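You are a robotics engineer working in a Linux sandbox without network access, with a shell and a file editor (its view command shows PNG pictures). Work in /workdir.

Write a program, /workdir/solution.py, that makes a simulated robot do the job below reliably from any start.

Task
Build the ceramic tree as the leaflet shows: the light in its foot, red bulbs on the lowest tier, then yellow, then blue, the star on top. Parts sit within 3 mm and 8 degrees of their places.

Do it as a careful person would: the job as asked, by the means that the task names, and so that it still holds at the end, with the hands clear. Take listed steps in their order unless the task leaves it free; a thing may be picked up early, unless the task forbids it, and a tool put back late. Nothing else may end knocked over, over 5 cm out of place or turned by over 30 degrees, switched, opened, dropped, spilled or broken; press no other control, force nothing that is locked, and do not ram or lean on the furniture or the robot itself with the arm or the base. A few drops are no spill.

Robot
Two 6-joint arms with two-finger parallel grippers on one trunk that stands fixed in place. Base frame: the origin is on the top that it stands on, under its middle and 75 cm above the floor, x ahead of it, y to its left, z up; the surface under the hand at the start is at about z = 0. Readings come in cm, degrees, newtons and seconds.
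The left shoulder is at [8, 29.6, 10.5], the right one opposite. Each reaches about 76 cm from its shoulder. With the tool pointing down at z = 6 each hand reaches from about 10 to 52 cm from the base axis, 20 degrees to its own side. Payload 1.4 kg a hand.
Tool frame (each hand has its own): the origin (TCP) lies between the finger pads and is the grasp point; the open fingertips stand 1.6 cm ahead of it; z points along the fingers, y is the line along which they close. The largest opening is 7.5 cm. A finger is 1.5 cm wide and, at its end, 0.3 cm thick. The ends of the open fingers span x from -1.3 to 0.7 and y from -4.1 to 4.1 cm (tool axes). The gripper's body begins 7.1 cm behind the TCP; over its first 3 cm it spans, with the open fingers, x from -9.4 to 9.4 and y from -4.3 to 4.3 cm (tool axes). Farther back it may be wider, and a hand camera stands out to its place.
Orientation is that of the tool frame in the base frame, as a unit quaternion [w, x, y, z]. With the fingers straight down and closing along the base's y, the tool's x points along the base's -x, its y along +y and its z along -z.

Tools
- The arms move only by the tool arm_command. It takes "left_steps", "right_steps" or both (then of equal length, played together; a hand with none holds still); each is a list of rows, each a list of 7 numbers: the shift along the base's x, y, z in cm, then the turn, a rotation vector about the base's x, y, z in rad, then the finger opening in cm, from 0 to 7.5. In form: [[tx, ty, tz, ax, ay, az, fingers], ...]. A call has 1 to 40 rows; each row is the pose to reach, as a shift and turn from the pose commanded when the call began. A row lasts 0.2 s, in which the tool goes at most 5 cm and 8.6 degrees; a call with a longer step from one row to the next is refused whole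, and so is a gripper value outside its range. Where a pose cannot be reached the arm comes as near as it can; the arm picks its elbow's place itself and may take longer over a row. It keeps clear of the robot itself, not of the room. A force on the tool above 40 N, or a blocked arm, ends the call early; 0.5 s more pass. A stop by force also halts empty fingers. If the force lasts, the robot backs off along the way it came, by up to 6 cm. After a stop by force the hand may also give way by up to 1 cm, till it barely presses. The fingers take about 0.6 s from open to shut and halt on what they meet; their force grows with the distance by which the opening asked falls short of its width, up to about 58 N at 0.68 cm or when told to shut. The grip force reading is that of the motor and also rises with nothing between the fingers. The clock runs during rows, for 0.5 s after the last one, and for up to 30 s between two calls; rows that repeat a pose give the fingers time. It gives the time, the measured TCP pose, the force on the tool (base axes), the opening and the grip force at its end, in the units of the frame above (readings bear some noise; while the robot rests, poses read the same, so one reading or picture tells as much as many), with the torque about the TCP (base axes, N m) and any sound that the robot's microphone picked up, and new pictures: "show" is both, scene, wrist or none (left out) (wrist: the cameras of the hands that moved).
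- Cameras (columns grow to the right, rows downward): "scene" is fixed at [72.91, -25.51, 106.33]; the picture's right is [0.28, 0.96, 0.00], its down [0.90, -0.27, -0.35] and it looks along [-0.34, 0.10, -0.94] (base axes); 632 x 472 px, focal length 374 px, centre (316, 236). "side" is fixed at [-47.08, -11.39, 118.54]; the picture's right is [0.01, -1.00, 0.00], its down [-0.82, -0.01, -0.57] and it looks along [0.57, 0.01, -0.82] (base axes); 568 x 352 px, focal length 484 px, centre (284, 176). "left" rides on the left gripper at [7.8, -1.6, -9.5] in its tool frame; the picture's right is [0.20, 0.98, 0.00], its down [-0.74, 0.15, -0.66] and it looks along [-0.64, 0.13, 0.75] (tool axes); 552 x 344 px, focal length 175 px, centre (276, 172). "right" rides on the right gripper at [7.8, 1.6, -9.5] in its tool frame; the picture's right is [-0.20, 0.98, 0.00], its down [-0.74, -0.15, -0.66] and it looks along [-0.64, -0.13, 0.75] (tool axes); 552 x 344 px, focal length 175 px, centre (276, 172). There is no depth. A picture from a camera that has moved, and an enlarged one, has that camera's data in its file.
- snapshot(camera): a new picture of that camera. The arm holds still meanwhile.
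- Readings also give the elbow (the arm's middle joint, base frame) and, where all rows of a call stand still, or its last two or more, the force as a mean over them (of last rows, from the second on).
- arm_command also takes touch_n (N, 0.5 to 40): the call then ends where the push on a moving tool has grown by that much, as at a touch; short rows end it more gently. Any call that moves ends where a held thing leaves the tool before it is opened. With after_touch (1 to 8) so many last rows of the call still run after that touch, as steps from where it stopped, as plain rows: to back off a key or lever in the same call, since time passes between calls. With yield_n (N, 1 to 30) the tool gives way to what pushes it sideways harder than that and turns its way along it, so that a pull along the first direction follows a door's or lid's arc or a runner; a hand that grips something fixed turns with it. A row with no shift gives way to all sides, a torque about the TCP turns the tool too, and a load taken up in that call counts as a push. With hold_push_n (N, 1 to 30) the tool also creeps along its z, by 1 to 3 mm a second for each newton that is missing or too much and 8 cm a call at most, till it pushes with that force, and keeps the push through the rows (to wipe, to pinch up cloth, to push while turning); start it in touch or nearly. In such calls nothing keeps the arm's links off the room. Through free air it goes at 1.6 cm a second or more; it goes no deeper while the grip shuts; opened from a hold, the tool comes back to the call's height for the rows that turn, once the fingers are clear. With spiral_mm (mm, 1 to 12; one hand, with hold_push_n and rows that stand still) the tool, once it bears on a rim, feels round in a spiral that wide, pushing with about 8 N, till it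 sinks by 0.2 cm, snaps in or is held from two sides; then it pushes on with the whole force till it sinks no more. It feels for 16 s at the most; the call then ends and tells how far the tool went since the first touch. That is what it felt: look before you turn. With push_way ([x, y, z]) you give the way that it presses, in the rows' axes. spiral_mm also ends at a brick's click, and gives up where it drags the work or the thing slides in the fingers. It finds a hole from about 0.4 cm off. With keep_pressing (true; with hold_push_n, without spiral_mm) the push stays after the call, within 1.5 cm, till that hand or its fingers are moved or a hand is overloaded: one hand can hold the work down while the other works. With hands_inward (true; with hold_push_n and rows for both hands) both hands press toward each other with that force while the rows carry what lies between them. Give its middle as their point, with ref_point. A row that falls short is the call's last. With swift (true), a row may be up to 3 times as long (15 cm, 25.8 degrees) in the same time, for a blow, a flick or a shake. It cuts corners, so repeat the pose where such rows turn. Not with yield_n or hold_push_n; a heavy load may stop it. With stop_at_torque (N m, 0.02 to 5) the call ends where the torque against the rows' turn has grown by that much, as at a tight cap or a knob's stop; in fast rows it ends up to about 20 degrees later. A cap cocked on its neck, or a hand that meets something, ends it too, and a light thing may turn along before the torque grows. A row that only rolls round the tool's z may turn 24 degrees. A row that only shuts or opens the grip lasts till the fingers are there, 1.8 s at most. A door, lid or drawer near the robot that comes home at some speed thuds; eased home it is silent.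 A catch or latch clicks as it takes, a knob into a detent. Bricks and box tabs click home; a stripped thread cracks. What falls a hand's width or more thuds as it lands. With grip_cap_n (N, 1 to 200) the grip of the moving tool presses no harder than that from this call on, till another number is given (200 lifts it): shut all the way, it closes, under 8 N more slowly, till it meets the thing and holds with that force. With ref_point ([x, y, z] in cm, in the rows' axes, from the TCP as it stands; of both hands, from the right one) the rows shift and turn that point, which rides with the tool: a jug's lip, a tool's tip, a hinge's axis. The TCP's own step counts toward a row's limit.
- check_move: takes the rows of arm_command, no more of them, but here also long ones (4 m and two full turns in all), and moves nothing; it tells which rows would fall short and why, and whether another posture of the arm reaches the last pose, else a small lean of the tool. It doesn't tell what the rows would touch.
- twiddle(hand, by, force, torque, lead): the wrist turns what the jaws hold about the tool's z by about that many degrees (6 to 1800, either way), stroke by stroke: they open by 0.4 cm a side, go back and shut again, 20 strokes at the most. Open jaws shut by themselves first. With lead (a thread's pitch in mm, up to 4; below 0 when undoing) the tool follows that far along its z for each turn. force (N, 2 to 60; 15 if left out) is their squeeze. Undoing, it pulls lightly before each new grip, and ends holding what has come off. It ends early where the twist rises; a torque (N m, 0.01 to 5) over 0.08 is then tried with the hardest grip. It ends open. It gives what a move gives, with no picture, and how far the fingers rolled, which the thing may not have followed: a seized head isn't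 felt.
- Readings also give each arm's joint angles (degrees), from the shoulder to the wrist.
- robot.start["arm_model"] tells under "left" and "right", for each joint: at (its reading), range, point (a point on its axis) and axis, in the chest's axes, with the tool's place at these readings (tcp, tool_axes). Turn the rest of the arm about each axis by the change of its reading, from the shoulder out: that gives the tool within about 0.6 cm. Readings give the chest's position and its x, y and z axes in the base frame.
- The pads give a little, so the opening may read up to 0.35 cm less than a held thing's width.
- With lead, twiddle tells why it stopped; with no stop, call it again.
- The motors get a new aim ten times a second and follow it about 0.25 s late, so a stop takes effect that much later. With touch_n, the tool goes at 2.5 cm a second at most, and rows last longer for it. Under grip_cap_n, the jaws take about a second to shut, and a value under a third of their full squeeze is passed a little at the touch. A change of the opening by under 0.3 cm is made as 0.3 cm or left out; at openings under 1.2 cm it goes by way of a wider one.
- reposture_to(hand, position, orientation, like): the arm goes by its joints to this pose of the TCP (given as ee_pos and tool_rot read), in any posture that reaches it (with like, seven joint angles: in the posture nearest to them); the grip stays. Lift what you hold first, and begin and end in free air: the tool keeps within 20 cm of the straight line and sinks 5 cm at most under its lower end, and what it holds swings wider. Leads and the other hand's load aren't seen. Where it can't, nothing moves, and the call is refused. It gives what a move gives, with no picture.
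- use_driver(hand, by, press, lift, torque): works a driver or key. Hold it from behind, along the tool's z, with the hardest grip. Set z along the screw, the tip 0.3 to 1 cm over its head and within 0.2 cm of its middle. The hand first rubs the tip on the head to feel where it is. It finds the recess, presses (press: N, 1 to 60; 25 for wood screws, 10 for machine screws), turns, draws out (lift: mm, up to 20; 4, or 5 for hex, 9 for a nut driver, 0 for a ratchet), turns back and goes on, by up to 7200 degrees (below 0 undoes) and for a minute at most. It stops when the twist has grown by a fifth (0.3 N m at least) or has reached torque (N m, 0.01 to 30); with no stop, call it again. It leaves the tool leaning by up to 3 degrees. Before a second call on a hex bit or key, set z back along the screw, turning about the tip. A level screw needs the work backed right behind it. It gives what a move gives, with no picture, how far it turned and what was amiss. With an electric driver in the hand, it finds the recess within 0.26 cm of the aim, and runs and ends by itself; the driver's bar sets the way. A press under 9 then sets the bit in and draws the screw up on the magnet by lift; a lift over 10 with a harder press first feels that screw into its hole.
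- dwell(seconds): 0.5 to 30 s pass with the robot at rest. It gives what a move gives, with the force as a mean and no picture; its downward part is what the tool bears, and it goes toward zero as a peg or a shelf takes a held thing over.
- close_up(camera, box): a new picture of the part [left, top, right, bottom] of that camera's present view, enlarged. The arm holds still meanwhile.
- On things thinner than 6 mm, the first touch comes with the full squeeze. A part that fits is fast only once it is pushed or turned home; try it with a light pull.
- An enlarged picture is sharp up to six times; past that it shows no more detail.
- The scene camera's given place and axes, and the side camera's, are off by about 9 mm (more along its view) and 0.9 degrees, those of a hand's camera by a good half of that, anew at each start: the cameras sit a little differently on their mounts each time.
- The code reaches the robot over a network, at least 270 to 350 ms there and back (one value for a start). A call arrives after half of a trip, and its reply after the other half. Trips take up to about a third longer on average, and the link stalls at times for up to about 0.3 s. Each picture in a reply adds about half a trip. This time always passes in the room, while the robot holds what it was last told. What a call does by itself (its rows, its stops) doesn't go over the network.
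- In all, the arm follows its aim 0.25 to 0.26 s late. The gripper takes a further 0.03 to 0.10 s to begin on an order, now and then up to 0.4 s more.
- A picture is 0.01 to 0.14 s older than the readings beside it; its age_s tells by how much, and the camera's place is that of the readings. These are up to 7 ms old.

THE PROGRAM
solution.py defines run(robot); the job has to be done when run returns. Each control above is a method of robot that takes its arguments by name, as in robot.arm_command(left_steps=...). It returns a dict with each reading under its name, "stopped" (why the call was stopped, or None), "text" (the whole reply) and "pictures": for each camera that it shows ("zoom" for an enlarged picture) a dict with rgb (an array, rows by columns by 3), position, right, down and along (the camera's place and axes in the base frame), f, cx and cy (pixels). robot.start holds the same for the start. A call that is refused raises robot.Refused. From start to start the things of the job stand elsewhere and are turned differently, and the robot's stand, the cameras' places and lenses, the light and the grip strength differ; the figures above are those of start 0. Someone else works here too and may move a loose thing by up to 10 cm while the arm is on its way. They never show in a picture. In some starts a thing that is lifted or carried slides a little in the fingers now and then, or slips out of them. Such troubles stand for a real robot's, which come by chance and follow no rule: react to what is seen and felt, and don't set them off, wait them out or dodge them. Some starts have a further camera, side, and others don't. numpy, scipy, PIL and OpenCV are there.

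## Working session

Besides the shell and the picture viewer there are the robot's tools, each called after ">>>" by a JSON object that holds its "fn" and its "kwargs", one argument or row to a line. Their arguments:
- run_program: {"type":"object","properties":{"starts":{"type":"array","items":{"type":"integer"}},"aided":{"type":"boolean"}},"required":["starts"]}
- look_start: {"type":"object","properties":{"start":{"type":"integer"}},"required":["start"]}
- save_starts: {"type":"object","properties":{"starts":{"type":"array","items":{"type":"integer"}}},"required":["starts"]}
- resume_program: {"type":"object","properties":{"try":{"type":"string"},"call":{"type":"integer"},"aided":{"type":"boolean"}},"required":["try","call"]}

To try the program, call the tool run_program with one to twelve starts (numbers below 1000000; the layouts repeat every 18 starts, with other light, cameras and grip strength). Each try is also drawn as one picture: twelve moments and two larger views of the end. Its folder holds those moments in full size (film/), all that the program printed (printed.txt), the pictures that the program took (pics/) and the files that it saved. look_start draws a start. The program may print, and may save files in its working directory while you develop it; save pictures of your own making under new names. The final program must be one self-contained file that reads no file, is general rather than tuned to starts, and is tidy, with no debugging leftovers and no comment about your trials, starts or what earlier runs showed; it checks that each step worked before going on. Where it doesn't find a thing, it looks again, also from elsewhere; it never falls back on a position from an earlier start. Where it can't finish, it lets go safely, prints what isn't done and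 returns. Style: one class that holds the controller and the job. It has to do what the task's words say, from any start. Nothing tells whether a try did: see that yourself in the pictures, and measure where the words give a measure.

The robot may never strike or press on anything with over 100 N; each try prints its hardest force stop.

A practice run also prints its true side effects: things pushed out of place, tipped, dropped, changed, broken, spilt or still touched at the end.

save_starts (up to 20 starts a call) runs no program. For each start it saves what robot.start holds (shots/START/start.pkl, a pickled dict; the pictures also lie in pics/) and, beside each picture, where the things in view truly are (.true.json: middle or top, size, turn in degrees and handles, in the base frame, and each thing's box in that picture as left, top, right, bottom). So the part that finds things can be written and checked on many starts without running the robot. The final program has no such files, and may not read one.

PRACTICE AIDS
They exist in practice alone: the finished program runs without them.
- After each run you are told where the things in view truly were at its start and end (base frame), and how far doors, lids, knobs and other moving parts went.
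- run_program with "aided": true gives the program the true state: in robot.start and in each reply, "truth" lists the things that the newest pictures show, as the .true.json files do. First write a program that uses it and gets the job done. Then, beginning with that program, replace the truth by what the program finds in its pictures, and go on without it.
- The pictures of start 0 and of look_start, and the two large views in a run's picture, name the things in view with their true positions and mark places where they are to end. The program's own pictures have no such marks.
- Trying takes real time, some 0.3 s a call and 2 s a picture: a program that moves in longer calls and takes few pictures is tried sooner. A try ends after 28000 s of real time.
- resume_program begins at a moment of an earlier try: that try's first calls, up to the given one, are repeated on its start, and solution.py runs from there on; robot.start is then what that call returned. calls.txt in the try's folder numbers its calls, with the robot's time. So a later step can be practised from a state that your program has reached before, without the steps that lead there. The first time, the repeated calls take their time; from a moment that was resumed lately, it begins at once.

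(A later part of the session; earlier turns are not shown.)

View /workdir/tmp/m.png

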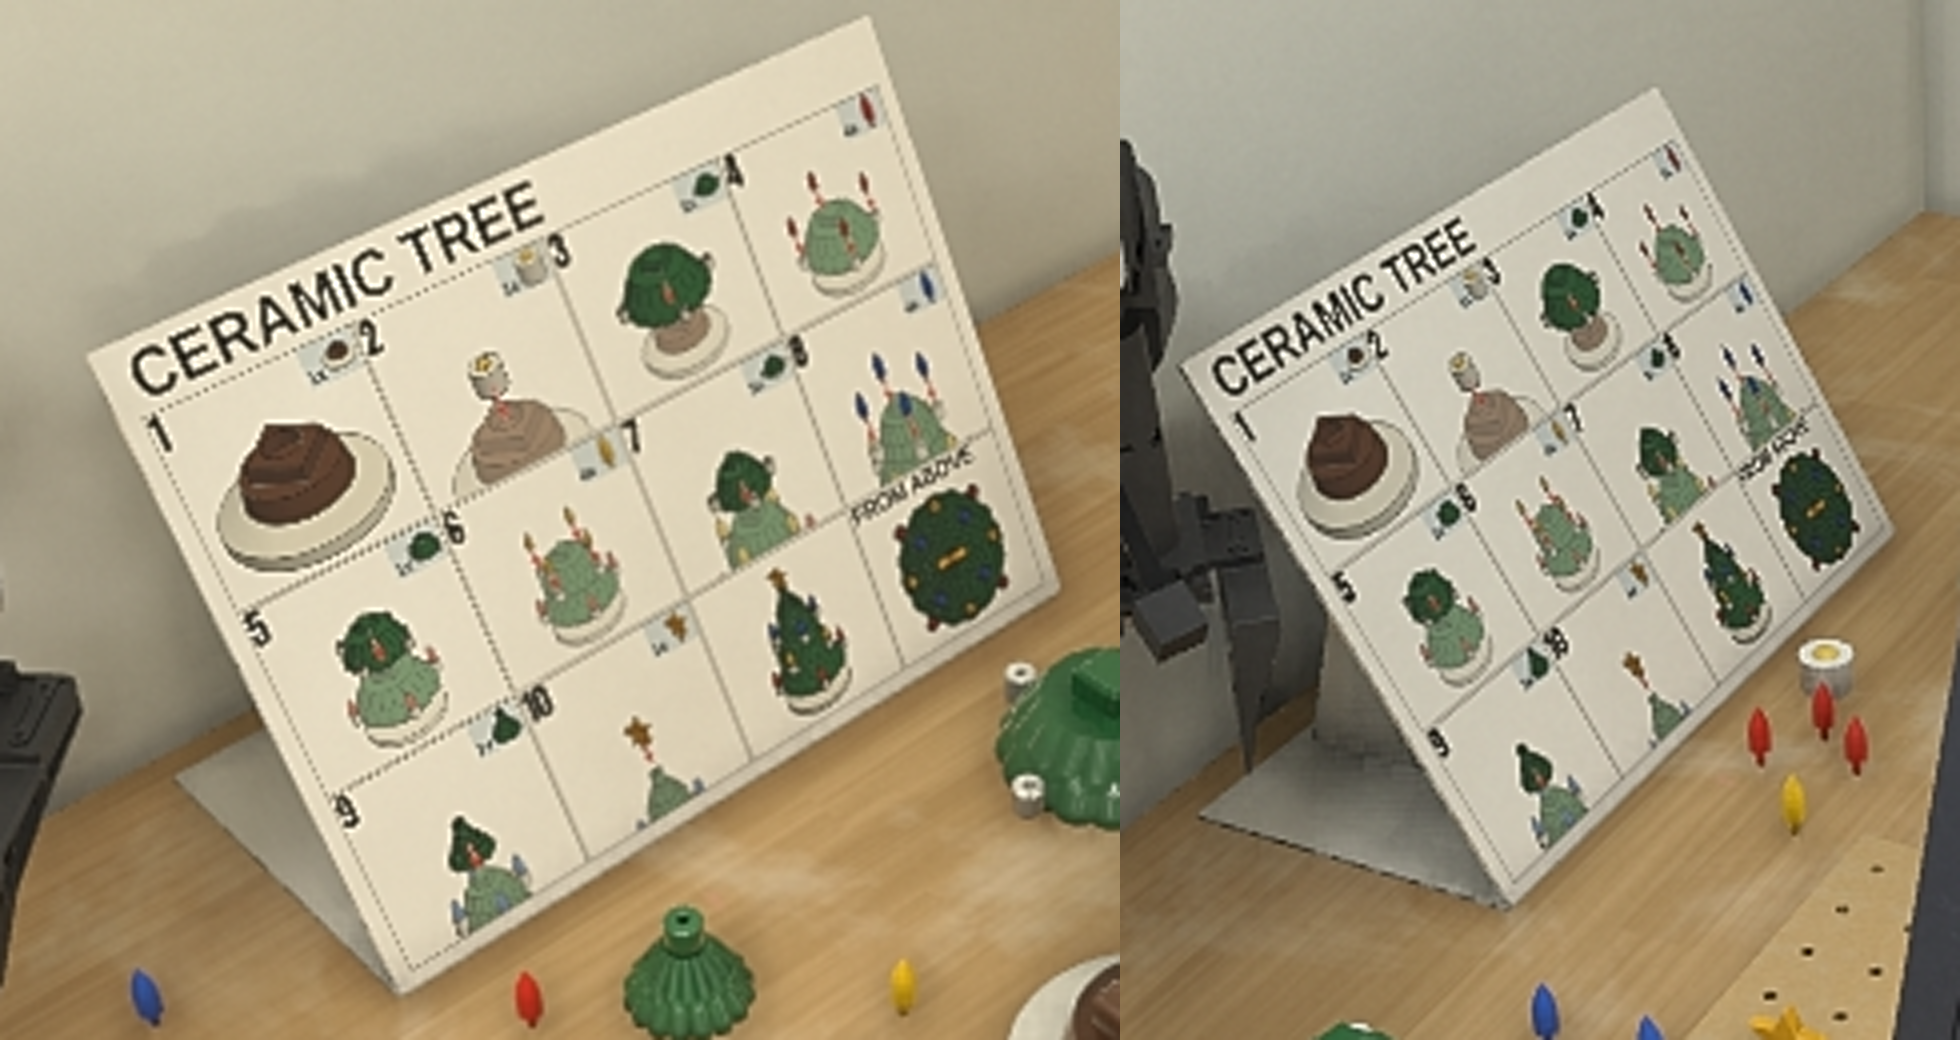

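```bash
cd /workdir && ls && ls dev
```

```text
dev
mont.py
pics
runs
shots
solution.py
start0
tmp
P.pkl
P2.pkl
P3.pkl
V.pkl
V2.pkl
V3.pkl
__pycache__
base.py
cal0.py
cal1.py
cal13.pkl
fing0.py
fit0.py
kin.py
leaf0.py
leaf1.py
leaf2.py
ortho.py
p1_geom.py
sfit.py
sfit_fing.py
sfit_fing2.py
sfit_parts.py
sfit_parts2.py
shapes0.py
sview.py
```

```bash
cd /workdir && cat dev/p1_geom.py
```

```text
"""Builds the ceramic tree of the leaflet with two soft arms and their cameras.

Every part is a set of convex solids whose outline is fitted to the pictures.  One
Kalman filter holds the places of the parts together with the errors of the arms and
cameras, so that a held part can be steered into its seat by sight.  Lengths are in cm.
"""
import itertools
from types import SimpleNamespace

import cv2
import numpy as np
from scipy.spatial import ConvexHull
from scipy.spatial.transform import Rotation

DEG = np.pi / 180
X, Y, Z = np.eye(3)


# ---------------------------------------------------------------- rigid motions

def shift(x=0.0, y=0.0, z=0.0):
    """Translations as 4x4 matrices; the arguments may be arrays."""
    place = np.stack(np.broadcast_arrays(x, y, z), -1)
    out = np.tile(np.eye(4), place.shape[:-1] + (1, 1))
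    out[..., :3, 3] = place
    return out


def turn(axis, angle):
    """Rotations about axis 0, 1 or 2 as 4x4 matrices; the angle may be an array."""
    a, b = (axis + 1) % 3, (axis + 2) % 3
    out = np.tile(np.eye(4), np.shape(angle) + (1, 1))
    out[..., a, a] = out[..., b, b] = np.cos(angle)
    out[..., b, a] = np.sin(angle)
    out[..., a, b] = -np.sin(angle)
    return out


def inverse(pose):
    out = pose.copy()
    out[..., :3, :3] = np.swapaxes(pose[..., :3, :3], -1, -2)
    out[..., :3, 3:] = -out[..., :3, :3] @ pose[..., :3, 3:]
    return out


def apply(pose, points):
    """Points (n, 3) carried by one pose or by each of many."""
    return np.asarray(points, float) @ np.swapaxes(pose[..., :3, :3], -1, -2) + pose[..., None, :3, 3]


def motion(twist):
    """The pose of a rotation vector followed by a translation."""
    out = shift(*twist[3:])
    out[:3, :3] = Rotation.from_rotvec(twist[:3]).as_matrix()
    return out


def twist_of(pose):
    return np.r_[Rotation.from_matrix(pose[:3, :3]).as_rotvec(), pose[:3, 3]]


def adjoint(pose):
    """Carries a twist from the pose's own frame into the outer one."""
    out = np.kron(np.eye(2), pose[:3, :3])
    out[3:, :3] = np.cross(pose[:3, 3], pose[:3, :3].T).T
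    return out


def length(vectors):
    return np.linalg.norm(vectors, axis=-1)


def wrap(angle, period=2 * np.pi):
    return (angle + period / 2) % period - period / 2


def yaw_of(pose):
    return np.arctan2(pose[..., 1, 0], pose[..., 0, 0])


def attitude(heading, tilt):
    """The tool pointing down, then tilted toward the heading; its camera trails behind."""
    return turn(2, heading) @ turn(1, np.pi - np.asarray(tilt))


# ---------------------------------------------------------------- arm kinematics

UPPER_ARM, FOREARM, FOREARM_RISE, WRIST = 26.4, 24.5, 6.0, 7.4
SHOULDER, FLANGE = (2.0, 0.0, 10.5), (16.63, 0.0, -4.4)
JOINT_RANGE = np.array([[-145, -60, 14.5, -88, -88, -118], [145, 118, 160, 88, 88, 118]]) * DEG
JOINT_AXES = ((2, 1), (1, 1), (1, 1), (1, 1), (2, -1), (0, 1))
JOINT_LAG = np.array([0.2, 0.38, 0.46, 0.32, 0.27, 0.26]) * DEG


def links(base, joints):
    """Frames of the six joints and of the tool, shaped (..., 7, 4, 4)."""
    steps = (shift(*base), shift(*SHOULDER), shift(z=UPPER_ARM) @ turn(1, -np.pi / 2),
             shift(FOREARM, 0, FOREARM_RISE), shift(WRIST), shift())
    frames, frame = [], np.eye(4)
    for k, (step, (axis, sign)) in enumerate(zip(steps, JOINT_AXES)):
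        frame = frame @ step @ turn(axis, sign * joints[..., k])
        frames.append(frame)
    frames.append(frame @ shift(*FLANGE) @ turn(1, np.pi / 2))
    return np.stack(frames, -3)


def tool_pose(base, joints):
    return links(base, joints)[..., 6, :, :]


def solve_joints(base, pose):
    """Elbow-up joint angles for tool poses; a pose out of reach gives a straight elbow."""
    flange = pose @ turn(1, -np.pi / 2) @ inverse(shift(*FLANGE))
    centre = flange[..., :3, 3] - base
    swing = np.arctan2(centre[..., 1], centre[..., 0])
    local = turn(2, -swing) @ flange
    side = -np.arcsin(np.clip(local[..., 1, 0], -1, 1))
    pitch = np.arctan2(-local[..., 2, 0], local[..., 0, 0])
    rest = turn(2, side) @ turn(1, -pitch) @ local
    out = length(centre[..., :2]) - WRIST * np.cos(pitch) - SHOULDER[0]
    up = centre[..., 2] + WRIST * np.sin(pitch) - SHOULDER[2]
    span, lower = np.hypot(out, up), np.hypot(FOREARM, FOREARM_RISE)

    def corner(a, b, opposite):
        return np.arccos(np.clip((a * a + b * b - opposite * opposite) / (2 * a * b), -1, 1))

    shoulder = np.arctan2(out, up) - corner(UPPER_ARM, span, lower)
    elbow = np.pi - corner(UPPER_ARM, lower, span) + np.arctan2(FOREARM_RISE, FOREARM)
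    wrist = wrap(pitch - shoulder - elbow + np.pi / 2)
    return np.stack([swing, shoulder, elbow, wrist, side, np.arctan2(rest[..., 2, 1], rest[..., 1, 1])], -1)


def joint_margin(joints):
    return np.minimum(joints - JOINT_RANGE[0], JOINT_RANGE[1] - joints).min(-1)


# ---------------------------------------------------------------- convex solids

def solid(corners, paint=None, blur=0.02):
    """The hull of some corners.  A painted solid's outline is tracked, true to within blur."""
    corners = np.asarray(corners, float)
    centre = (corners.min(0) + corners.max(0)) / 2
    planes = np.unique(ConvexHull(corners).equations.round(5), axis=0)
    return SimpleNamespace(corners=corners, planes=planes, centre=centre, paint=paint, blur=blur,
                           radius=length(corners - centre).max())


def lathe(profile, paint=None, blur=0.02, at=(0.0, 0.0), sides=28):
    """A solid of revolution about z from (radius, height) pairs."""
    angles = (np.arange(sides) + 0.5) * 2 * np.pi / sides
    grow = np.sqrt(2) if sides == 4 else 1 + (np.pi / sides) ** 2 / 3
    return solid([(at[0] + r * grow * np.cos(a), at[1] + r * grow * np.sin(a), z)
                  for r, z in profile for a in angles], paint, blur)


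def disc(radius, z, paint, blur=0.02, **shape):
    return lathe([(radius, z - 0.01), (radius, z)], paint, blur, **shape)


def box(xs, ys, zs, paint=None, blur=0.02):
    return solid(list(itertools.product(xs, ys, zs)), paint, blur)


def rod(start, end, radius):
    cube = np.array(list(itertools.product((-0.6, 0.6), repeat=3)))
    ball = radius * np.vstack([cube, np.eye(3), -np.eye(3)])
    return solid(np.vstack([ball + start, ball + end]))


def cast(eye, rays, scene):
    """How far along each ray the first solid of the scene [(pose, solids)] lies, and its paint."""
    depth, paint = np.full(len(rays), np.inf), np.full(len(rays), '', object)
    units = rays / length(rays)[:, None]
    for pose, solids in scene:
        origin, local = (eye - pose[:3, 3]) @ pose[:3, :3], units @ pose[:3, :3]
        for piece in solids:
            toward = piece.centre - origin
            near = np.flatnonzero(toward @ toward - (local @ toward) ** 2 < piece.radius ** 2)
            if not len(near):
                continue
            slope = local[near] @ piece.planes[:, :3].T
            reach = -(piece.planes[:, :3] @ origin + piece.planes[:, 3]) / np.where(slope == 0, 1e-12, slope)
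            enter = np.where(slope < 0, reach, -np.inf).max(1)
            hit = (enter > 0) & (enter < np.where(slope < 0, np.inf, reach).min(1)) & (enter < depth[near])
            depth[near[hit]], paint[near[hit]] = enter[hit], piece.paint
    return depth, paint


# ---------------------------------------------------------------- outlines in pictures

# Weights on red, green and blue that make a paint brighter than what lies around it.
PAINTS = {'red': (1.0, -1.25, 0.0), 'yellow': (0.5, 0.4, -1.5), 'blue': (-0.7, -0.3, 1.1),
          'green': (-1.2, 1.2, 0.0), 'white': (0.0, 0.0, 1.0), 'dark': (-0.45, -0.35, -0.2),
          'crease': (0.6, 0.9, 0.5)}


def project(picture, points):
    """Pixels of points given in the camera's frame."""
    return picture['f'] * points[..., :2] / np.maximum(points[..., 2:], 1e-3) + (picture['cx'], picture['cy'])


def unproject(picture, pixels):
    flat = (np.asarray(pixels, float) - (picture['cx'], picture['cy'])) / picture['f']
    return np.concatenate([flat, np.ones_like(flat[..., :1])], -1)


def in_frame(picture, pixels, border=0.0):
    size = np.array(picture['rgb'].shape[1::-1])
    return ((pixels > border) & (pixels < size - border)).all(-1)


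def sample(image, pixels):
    """Bilinear look-up at an (n, m, 2) array of pixels."""
    return cv2.remap(image, (pixels - 0.5).astype(np.float32), None, cv2.INTER_LINEAR,
                     borderMode=cv2.BORDER_REPLICATE)


def outline(picture, pose, solids, scene):
    """The visible outline of painted solids at a pose; pose and scene are in the camera's frame."""
    rows = []
    for number, piece in enumerate(solids):
        corners = apply(pose, piece.corners)
        if piece.paint is None or corners[:, 2].min() < 1:
            continue
        pixels = project(picture, corners)
        first = cv2.convexHull(pixels.astype(np.float32), returnPoints=False)[:, 0]
        second = np.roll(first, -1)
        sides = pixels[second] - pixels[first]
        run = np.r_[0, np.cumsum(length(sides))]
        count = int(np.clip(run[-1] / 5, 8, 70))
        along = (np.arange(count) + 0.5) * run[-1] / count
        k = np.searchsorted(run, along) - 1
        share = (along - run[k]) / (run[k + 1] - run[k])
        point = piece.corners[first[k]] + share[:, None] * (piece.corners[second[k]] - piece.corners[first[k]])
        normal = sides[k, ::-1] * (1, -1) / length(sides[k])[:, None]
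        rows.append(np.c_[point, normal, np.full(count, number), first[k], second[k], share])
    rows = np.vstack(rows) if rows else np.empty((0, 9))
    paint = np.array([piece.paint for piece in solids], object)[rows[:, 5].astype(int)]
    points = apply(pose, rows[:, :3])
    pixels = project(picture, points)
    beside = pixels + rows[:, 3:5] * np.maximum(1.0, 0.06 * picture['f'] / points[:, 2:])
    depth, behind = cast(np.zeros(3), unproject(picture, beside), scene + [(pose, solids)])
    keep = in_frame(picture, pixels, 3) & (depth > length(points) - 0.25) & ((behind != paint) | (paint == 'crease'))
    rows, paint = rows[keep], paint[keep]
    return SimpleNamespace(points=rows[:, :3], normals=rows[:, 3:5], pixels=pixels[keep], paint=paint, rows=rows,
                           scale=picture['f'] / points[keep, 2], unsigned=paint == 'crease',
                           blur=np.array([piece.blur for piece in solids])[rows[:, 5].astype(int)],
                           weights=np.array([PAINTS[p] for p in paint]).reshape(-1, 3))


def find_edges(image, edge, reach):
    """For each outline point the offset in pixels of the best step along its normal, and its height."""
    steps = np.arange(-np.ceil(reach.max()) - 2, np.ceil(reach.max()) + 2.1, 0.5)
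    along = edge.normals[:, ::-1] * (1, -1)
    places = edge.pixels[:, None] + edge.normals[:, None] * steps[:, None]
    colours = sum(sample(image, places + side * along[:, None]) for side in (-1, 0, 1)) / 3
    profile = np.einsum('nkc,nc->nk', colours, edge.weights)
    fall = profile[:, :-4] - profile[:, 4:]
    fall[edge.unsigned] = abs(fall[edge.unsigned])
    steps = steps[2:-2]
    peak = (fall[:, 1:-1] >= fall[:, :-2]) & (fall[:, 1:-1] >= fall[:, 2:])
    best = (np.sqrt(np.maximum(fall[:, 1:-1], 0)) * peak
            * np.exp(-0.7 * (steps[1:-1] / reach[:, None]) ** 2)).argmax(1) + 1
    before, height, after = (fall[np.arange(len(best)), best + k] for k in (-1, 0, 1))
    fine = np.clip(0.5 * (before - after) / np.minimum(before - 2 * height + after, -1e-6), -0.5, 0.5)
    return steps[best] + 0.5 * fine, height


def edge_rates(picture, pose, edge, directions=None):
    """Pixels by which each outline point moves along its normal per unit twist of the body."""
    directions = edge.normals if directions is None else np.tile(directions, (len(edge.points), 1))
    points = apply(pose, edge.points)
    pull = np.c_[directions, -(directions * points[:, :2]).sum(1) / points[:, 2]] * edge.scale[:, None]
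    pull = pull @ pose[:3, :3]
    return np.c_[np.cross(edge.points, pull), pull]


def sweep_outline(picture, pose, spread, solids, scene, planes):
    """Tries poses on a grid within the spread (a covariance); gives the best and its score.

    planes keeps the smoothed colour planes of the picture from one call to the next.
    """
    edge = outline(picture, pose, solids, scene)
    if len(edge.points) < 10:
        return pose, 0.0
    values, vectors = np.linalg.eigh(spread)
    root = vectors * np.sqrt(np.maximum(values, 0))
    flow = np.stack([edge_rates(picture, pose, edge, way) @ root for way in np.eye(2)], 1)
    values, vectors = np.linalg.eigh(np.einsum('nia,nib->ab', flow, flow) / len(flow))
    root, flow, sigma = root @ vectors, flow @ vectors, np.sqrt(np.maximum(values, 1e-9))
    finest = 1.4 ** np.round(np.log(max(1.0, 0.13 * edge.scale.mean())) / np.log(1.4))
    centre, limits = np.zeros(6), np.where(sigma > 0.1 * sigma[-1], 3.6 * sigma, 0)
    while True:
        step = finest
        while np.prod(2 * np.floor(limits / step) + 1) > 5000:
            step *= 1.4
        counts = (limits / step).astype(int)
        grid = centre + (np.indices(2 * counts + 1).reshape(6, -1).T - counts) * step / sigma
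        grid = grid[(grid ** 2).sum(1) < max(14, centre @ centre + 1)]
        total, count = np.zeros(len(grid)), 6.0
        for paint in set(edge.paint):
            if (paint, step) not in planes:
                plane = picture['rgb'].astype(np.float32) @ np.float32(PAINTS[paint])
                planes[paint, step] = cv2.GaussianBlur(plane, (0, 0), 0.6 * step)
            some = np.flatnonzero(edge.paint == paint)
            some = some[::1 + len(some) // 60]
            places = edge.pixels[some, None] + np.swapaxes(flow[some] @ grid.T, 1, 2)
            inner, outer = (sample(planes[paint, step], places + side * step * edge.normals[some, None])
                            for side in (-1.4, 1.4))
            total += np.tanh((abs(inner - outer) if paint == 'crease' else inner - outer) / 50).sum(0)
            count += len(some)
        score = total / count - 0.01 * (grid ** 2).sum(1)
        centre, limits = grid[score.argmax()], np.minimum(limits, 1.2 * step)
        if step == finest:
            return pose @ motion(root @ centre), score.max()


def fit_outline(picture, pose, expected, spread, solids, scene):
    """Refines a pose on the picture's edges, held by a prior (expected pose, covariance).

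    Gives the pose, the picture's information matrix on it, the share of the outline that
    met an edge and the number of outline points; None where too little of it is in view.
    """
    image = cv2.GaussianBlur(picture['rgb'].astype(np.float32), (0, 0), 0.6)
    for width in (0.3, 0.18, 0.1, 0.06):
        edge = outline(picture, pose, solids, scene)
        if len(edge.points) < 10:
            return None
        noise = np.hypot(0.35, edge.blur * edge.scale)
        reach = 1.0 + np.hypot(width, 2 * edge.blur) * edge.scale
        offsets, height = find_edges(image, edge, reach)
        rates, start = edge_rates(picture, pose, edge), twist_of(inverse(expected) @ pose)
        step = np.zeros(6)
        for tolerance in (reach / 2, reach / 4 + noise, 1.5 * noise, 1.5 * noise):
            weight = np.clip(height / 20, 0, 1) / noise ** 2 / (1 + ((offsets - rates @ step) / tolerance) ** 2) ** 2
            information = 0.25 * (rates.T * weight) @ rates
            pull = 0.25 * (rates.T * weight) @ (offsets + rates @ start)
            step = spread @ np.linalg.solve(np.eye(6) + information @ spread, pull) - start
        pose = pose @ motion(step)
    met = (abs(offsets - rates @ step) < 2.5 * noise) & (height > 10)
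    return SimpleNamespace(pose=pose, information=information, count=len(met),
                           share=np.average(met, weights=np.where(edge.unsigned, 0.4, 1.0)))
```

```bash
cd /workdir && cat dev/shapes0.py dev/base.py dev/kin.py solution.py
```

```text
from p1_geom import *
def sock(p,R,phase):
    out=[]
    for a in np.radians(phase+90*np.arange(4)):
        at=(R*np.cos(a),R*np.sin(a))
        out+=[lathe([(p['so'],0.1),(p['so'],p['sz']-p['sc'])],at=at),lathe([(p['so'],p['sz']-p['sc']),(p['so']-p['sc'],p['sz'])],'white',at=at),disc(p['sh'],p['sz']-p['sd'],'dark',at=at)]
    return out
def spig(h,z0,z1,c=.1): return [lathe([(h,z0),(h,z1-c),(h-c,z1)],'crease',.05,sides=4)]
def tier(n,phase,H):
    def f(p): return [lathe([(p[n+'r0']-.35,0),(p[n+'r0'],p[n+'z0']),(p[n+'r1'],1.8),(p[n+'r2'],H-p['sp'])],'green',.1)]+spig(p[n+'h'],H-p['sp'],H,p['spc'])+[disc(p[n+'h']-p['spd'],H-p['spe'],'crease',.05,sides=4)]+sock(p,p[n+'R'],phase)
    return f
def foot(p): return [lathe([(6.6,0),(6.6,p['fd'])]),lathe([(6.6,p['fd']),(p['ft0'],p['fc'])],'white'),lathe([(p['ft0'],p['fc']),(p['ft1'],p['fz'])],'dark'),disc(p['ft1']-.02,p['fz']+.01,'crease',.05)]+spig(p['fh'],p['fz'],5.6,p['fsc'])+[disc(p['fo'],5.61,'crease',.05)]
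def light(p): return [lathe([(1.5,0),(1.5,p['lz'])],'crease',.05),disc(1.5-p['lc'],p['lz']+.01,'white'),lathe([(p['ld'],p['lz']),(p['ld1'],(p['lz']+2.6)/2),(p['ld2'],2.6)],'yellow',.05)]
def bulb(c):
    return lambda p:[lathe([(p['pe'],0),(p['pr'],p['pc']),(p['pr'],p['pl'])],c),lathe([(p['br'],p['pl']),(p['br'],p['b1']),(p['br2'],p['b2']),(p['br3'],3.7)],c)]
def tip(p): return [lathe([(p['tr0']-.25,0),(p['tr0'],p['tz0']),(p['tr1'],1.8),(p['tr2'],p['tz'])],'green',.1),lathe([(p['tc'],p['tz']),(p['tc'],5.1-p['tcc']),(p['tc']-p['tcc'],5.1)],'crease'),disc(p['th'],5.1-p['sd'],'dark')]
def star(p):
    out=[lathe([(p['pe'],0),(p['pr'],p['pc']),(p['pr'],p['pl'])],'yellow'),lathe([(p['ss'],p['sl']),(p['ss'],p['ssz'])],'yellow')]
    zc=p['szc']
    for a in np.radians(72*np.arange(5)):
        pts=[(0,zc),(p['sR']*np.sin(a),zc+p['sR']*np.cos(a))]+[(p['sr']*np.sin(a+d),zc+p['sr']*np.cos(a+d)) for d in (-.6283,.6283)]
        out.append(solid([(x,y,z) for x,z in pts for y in (-p['st'],p['st'])],'yellow',.03))
    return out
def finger(p,s):
    st=[(p['f0z'],p['f0a'],p['f0b'],p['f0t']),(p['f1z'],p['f1a'],p['f1b'],p['f1t']),(p['f2z'],p['f2a'],p['f2b'],p['f2t']),(p['f3z'],p['f3a'],p['f3b'],p['f3t']),(-5.4,p['f4a'],p['f4b'],p['f4t'])]
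    c=lambda st:[(x,s*y,z) for z,a,b,t in st for x in (a,b) for y in (p['f9w']+p['f9i']*(1.6-z)/7,t)]
    return [solid(c(st[:4]),'dark'),solid(c(st[3:]),'dark',.05)]
def fingers(p,w): return [solid(k.corners+[0,s*w/2,0],k.paint,k.blur) for s in (-1,1) for k in finger(p,s)]
P=dict(so=.8,sz=2.2,sc=.06,sh=.29,sd=.04,sp=1.2,spc=.1,
 Lr0=6.7,Lz0=.5,Lr1=6.1,Lr2=3.8,Lh=1.6,LR=7.14,Mr0=5.4,Mz0=.5,Mr1=4.8,Mr2=2.8,Mh=1.25,MR=5.75,Sr0=4.0,Sz0=.5,Sr1=3.6,Sr2=1.9,Sh=.9,SR=4.6,
 fd=1.,fc=.05,ft0=3.8,ft1=3.6,fz=4.0,fh=2.2,fsc=.2,fo=1.55,lz=2.2,lc=.05,ld=.7,ld1=.55,ld2=.15,
 pe=.12,pr=.24,pc=.2,pl=1.05,br=.6,b1=2.4,br2=.42,b2=3.05,br3=.06,tr0=2.8,tz0=.4,tr1=2.1,tr2=.95,tz=4.,tc=.8,tcc=.06,th=.29,
 ss=.55,sl=1.,ssz=2.4,szc=3.15,sR=1.98,sr=.9,st=.4,
 f0z=1.6,f0a=.3,f0b=-.6,f0t=.22,f1z=1.25,f1a=.5,f1b=-.95,f1t=.26,f2z=.2,f2a=.5,f2b=-1.85,f2t=.5,f3z=-1.2,f3a=.5,f3b=-2.8,f3t=.75,f4a=.5,f4b=-5.8,f4t=2.3,f9w=0,f9i=.3)
MAKE=dict(large=tier('L',45,6.),medium=tier('M',0,5.6),small=tier('S',45,5.2),foot=foot,light=light,blue=bulb('blue'),red=bulb('red'),yellow=bulb('yellow'),tip=tip,star=star)
import sys,pickle,time
from kin import *
class Dev:
    def __init__(s,robot):
        s.robot=robot; s.r=robot.start
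        s.cmd={h:pose(h,s.r) for h in BASE}; s.w={h:s.r[h+'_grip_width'] for h in BASE}
        for h in BASE: s.w[h]=min(7.5,max(0,s.w[h]))
        s.log=[]
    def rows(s,h,poses,w=None,**k):
        if w is not None: s.w[h]=w
        for i in range(0,len(poses),40):
            C=s.cmd[h]
            rows=[[*map(float,P[:3,3]-C[:3,3]),*map(float,logR(P[:3,:3]@C[:3,:3].T)),float(s.w[h])] for P in poses[i:i+40]]
            s.r=s.robot.arm_command(**{h+'_steps':rows},**k); s.cmd[h]=poses[i:i+40][-1].copy()
            if s.r['stopped'] or 'out of reach' in s.r['text']: print('!!',s.r['stopped'],[l for l in s.r['text'].split('\n') if 'reach' in l])
        return s.r
    def line(s,h,M,step=4.,ang=7.5,w=None,**k):
        C=s.cmd[h]; d=M[:3,3]-C[:3,3]; a=logR(M[:3,:3]@C[:3,:3].T)
        n=int(max(1,np.ceil(np.linalg.norm(d)/step),np.ceil(np.degrees(np.linalg.norm(a))/ang)))
        return s.rows(h,[T(rv(a*t)@C[:3,:3],C[:3,3]+d*t) for t in np.arange(1,n+1)/n],w,**k)
    def joint(s,h,M,w=None,**k):
        q0=ik(h,s.cmd[h]); q1=ik(h,M); n=1
        while True:
            P=[fk(h,q0+(q1-q0)*t) for t in np.arange(n+1)/n]
            if all(np.linalg.norm(a[:3,3]-b[:3,3])<4.5 and np.linalg.norm(logR(a[:3,:3]@b[:3,:3].T))<0.14 for a,b in zip(P,P[1:])): break
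            n+=1
        return s.rows(h,P[1:],w,**k)
    def meas(s,h): return pose(h,s.r)
    def settle(s,h,M,n=2,tol=0.08):
        for i in range(n):
            A=s.meas(h); d=M[:3,3]-A[:3,3]; a=logR(M[:3,:3]@A[:3,:3].T)
            if np.linalg.norm(d)<tol and np.linalg.norm(a)<0.01: break
            s.line(h,T(rv(a)@s.cmd[h][:3,:3],s.cmd[h][:3,3]+d))
    def zoom(s,cam,X,half,tag='',p0=None):
        if p0 is None:
            C=s.meas(cam)@CAM[cam]; p0=dict(position=C[:3,3],right=C[:3,0],down=C[:3,1],along=C[:3,2],f=174.9,cx=276,cy=172); W,H=552,344
        else: H,W=p0['rgb'].shape[:2]
        c=proj(p0,X); hh=max(half*p0['f']/((X-p0['position'])@p0['along']),H/12); hw=hh*W/H
        if hh>=H/2: z=s.robot.snapshot(camera=cam)['pictures'][cam]
        else:
            c=np.clip(c,[hw,hh],[W-hw,H-hh])
            z=s.robot.close_up(camera=cam,box=[int(c[0]-hw),int(c[1]-hh),int(c[0]+hw),int(c[1]+hh)])['pictures']['zoom']
        s.log.append(dict(tag=tag,cam=cam,pic=z,r={k:v for k,v in s.r.items() if k not in('pictures','text')},cmd={h:s.cmd[h].copy() for h in BASE}))
        return z
    def lookpose(s,h,X,psi,th,d,px=(276,95)):
        R=att(psi,th); ray=R@CAM[h][:3,:3]@np.array([(px[0]-276)/174.9,(px[1]-172)/174.9,1]); ray/=np.linalg.norm(ray)
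        return T(R,X-d*ray-R@CAM[h][:3,3])
    def save(s): pickle.dump(s.log,open('log.pkl','wb'))
def azim(h,X): return np.arctan2(X[1]-BASE[h][1],X[0]-BASE[h][0])
import numpy as np
from scipy.spatial.transform import Rotation
np.set_printoptions(precision=2,suppress=True,linewidth=170)
BASE={'left':np.array([6.,30.,0.]),'right':np.array([6.,-30.,0.])}
L1,L2,BEND=26.4,np.hypot(24.5,6.),np.arctan2(6.,24.5)
LO={'right':np.radians([-148,-88,2,-88,-88,-118.]),'left':np.radians([-173,-88,2,-88,-88,-118.])}
HI={'right':np.radians([173,118,175,88,88,118.]),'left':np.radians([148,118,175,88,88,118.])}
def rv(v): return Rotation.from_rotvec(v).as_matrix()
def logR(R): return Rotation.from_matrix(R).as_rotvec()
def rz(a): c,s=np.cos(a),np.sin(a); return np.array([[c,-s,0],[s,c,0],[0,0,1.]])
def ry(a): c,s=np.cos(a),np.sin(a); return np.array([[c,0,s],[0,1.,0],[-s,0,c]])
def rx(a): c,s=np.cos(a),np.sin(a); return np.array([[1.,0,0],[0,c,-s],[0,s,c]])
def T(R,p): M=np.eye(4); M[:3,:3]=R; M[:3,3]=p; return M
def inv(M): return T(M[:3,:3].T,-M[:3,:3].T@M[:3,3])
def att(psi,th): return rz(psi)@ry(-th)@np.diag([-1.,1,-1])
TOOL=np.array([[0,0,1.],[0,1,0],[-1,0,0]])
def chain(h,q):
    """joint points and axes"""
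    R=rz(q[0]); n=R[:,1]
    p0=BASE[h]; p1=p0+R@[2,0,10.5]
    R=R@ry(q[1]); p2=p1+R@[0,0,L1]
    R=R@ry(q[2]-np.pi/2); p3=p2+R@[24.5,0,6]
    R=R@ry(q[3]); p4=p3+R@[7.4,0,0]; a4=-R[:,2]
    R=R@rz(-q[4]); a5=R[:,0]
    R=R@rx(q[5]); t=p4+R@[16.63,0,-4.4]
    return [p0,p1,p2,p3,p4,p4],[np.array([0,0,1.]),n,n,n,a4,a5],T(R@TOOL,t)
def fk(h,q): return chain(h,q)[2]
def ik(h,M):
    R=M[:3,:3]; w=M[:3,3]-4.4*R[:,0]-16.63*R[:,2]-BASE[h]
    q0=np.arctan2(w[1],w[0]); A=rz(-q0); w=A@w; Rl=A@R@TOOL.T
    z=Rl[:,0]; q4=-np.arcsin(np.clip(z[1],-1,1)); pitch=np.arctan2(-z[2],z[0])
    Rr=(ry(pitch)@rz(-q4)).T@Rl; q5=np.arctan2(Rr[2,1],Rr[1,1])
    a=w[0]-7.4*np.cos(pitch)-2; b=w[2]+7.4*np.sin(pitch)-10.5
    d=np.hypot(a,b)
    if d>L1+L2 or d<3: return None
    q1=np.arctan2(a,b)-np.arccos((L1**2+d*d-L2**2)/(2*L1*d))
    q2=np.pi-np.arccos((L1**2+L2**2-d*d)/(2*L1*L2))+BEND
    q3=(pitch-(q1+q2-np.pi/2)+np.pi)%(2*np.pi)-np.pi
    return np.array([q0,q1,q2,q3,q4,q5])
def margin(h,q): return -1 if q is None else np.degrees(min((q-LO[h]).min(),(HI[h]-q).min()))
def qread(h,r):
    a=np.radians(np.delete(r[h+'_joint angles'],2)); a[4]-=np.pi/2
    if h=='left': a[[0,4,5]]*=-1
    return a
def pose(h,r):
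    q=r[h+'_tool_rot']; return T(Rotation.from_quat(list(q[1:])+[q[0]]).as_matrix(),r[h+'_ee_pos'])
def camT(p): return T(np.array([p['right'],p['down'],p['along']]).T,p['position'])
def _cam(s):
    al=np.array([-0.644,-0.133*s,0.7535]); al/=np.linalg.norm(al); r=np.array([-0.2025*s,0.979,0]); r-=al*(al@r); r/=np.linalg.norm(r)
    return T(np.array([r,np.cross(al,r),al]).T,[7.85,1.63*s,-9.5])
CAM={'right':_cam(1),'left':_cam(-1)}
def proj(p,X):
    d=np.asarray(X,float)-p['position']; z=d@p['along']
    return np.stack([p['cx']+p['f']*(d@p['right'])/z, p['cy']+p['f']*(d@p['down'])/z],-1)
if __name__=='__main__':
    import pickle
    for i in (0,5):
        s=pickle.load(open(f'/workdir/shots/{i}/start.pkl','rb'))
        for h in BASE:
            q=qread(h,s); M=pose(h,s); print(np.degrees(q),np.degrees(ik(h,M)),fk(h,q)[:3,3]-M[:3,3])
    rng=np.random.default_rng(0); e=[]
    for k in range(1000):
        q=rng.uniform(LO['right'],HI['right']); q[1]=rng.uniform(-.3,1.5); q[2]=rng.uniform(.4,2.5); q[3]=abs(q[3]); q2=ik('right',fk('right',q)); e.append(np.abs(q-q2).max()<1e-6)
    print(np.mean(e))
    print('feasible tilt range for r,z (heading=azimuth)')
    for z in (2,6,10,15,20,25,30):
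        o=[]
        for r in (12,16,20,25,30,35,40,45,50,55,60,65,70,74):
            ok=[t for t in range(-60,100,2) if (q:=ik('right',T(att(0,np.radians(t)),BASE['right']+[r,0,z]))) is not None and margin('right',q)>3 and q[2]>np.radians(25)]
            o.append('%d:%s..%s'%(r,ok[0],ok[-1]) if ok else '%d:-'%r)
        print(z,' '.join(o))
import sys; sys.path.insert(0,'/workdir/dev')
from base import *
import cv2
sys.stdout=open('dbg.txt','w',buffering=1)
def run(robot):
    D=Dev(robot); rng=np.random.default_rng(0); rec=[]
    for h in BASE:
        M=D.cmd[h].copy(); M[:3,:3]=att(0,np.radians(20)); M[:3,3]=BASE[h]+[27,0,22]; D.joint(h,M)
    def both(q,w=None,n=1):
        rows={}
        for h in BASE:
            qq=q*([1,1,1,1,1,1] if h=='right' else [-1,1,1,1,-1,-1]); P=fk(h,qq); C=D.cmd[h]
            rows[h+'_steps']=[[*map(float,P[:3,3]-C[:3,3]),*map(float,logR(P[:3,:3]@C[:3,:3].T)),w if w is not None else 7.5]]*n; D.cmd[h]=P
        D.r=robot.arm_command(**rows)
        rec.append({h:(ik(h,D.cmd[h]),ik(h,D.meas(h)),qread(h,D.r),D.meas(h)) for h in BASE})
    q0=ik('right',T(att(.2,np.radians(20)),BASE['right']+[27,5,16]))
    for h in BASE: D.joint(h,fk(h,q0*([1,1,1,1,1,1] if h=='right' else [-1,1,1,1,-1,-1])))
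    q=q0.copy(); sg=np.ones(6)
    for i in range(70):
        flip=rng.random(6)<.3; sg=np.where(flip,-sg,sg); sg=np.where(np.abs(q-q0)>.04,np.sign(q0-q),sg)
        q=q+sg*np.radians(rng.choice([0,.05,.1,.2,.4,.8,1.2],6)); both(q)
    for i in range(3): both(q)
    pickle.dump(rec,open('rec.pkl','wb'))
    for h in BASE:
        for w in (7.5,5,2.5,1.2):
            D.line(h,D.cmd[h],w=w)
            for box in ([184,110,368,225],[138,110,414,282]):
                z=robot.close_up(camera=h,box=box)['pictures']['zoom']; D.log.append(dict(tag=('finger',D.r[h+'_grip_width']),cam=h,pic=z))
        D.line(h,D.cmd[h],w=7.5)
    D.save()
    tr={t['name']:t for t in robot.start['truth']}
    h='right'
    for name,half,views in (('tree foot',7.5,[(0,12,23),(-30,10,24),(35,25,24),(0,45,28),(60,0,25)]),('medium tree tier',6.5,[(0,48,26),(-25,45,26)]),('large tree tier',7.5,[(50,40,27),(-50,40,27)])):
        X=np.array(tr[name]['centre'])
        for dpsi,th,d in views:
            M=D.lookpose(h,X,azim(h,X)+np.radians(dpsi),np.radians(th),d,px=(276,90)); q=ik(h,M)
            if margin(h,q)<1 or M[2,3]<9.5: print('skip',X,dpsi,th,M[2,3],margin(h,q)); continue
            D.joint(h,M); D.zoom(h,X,half+1,tag=(name,))
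    D.save()
```

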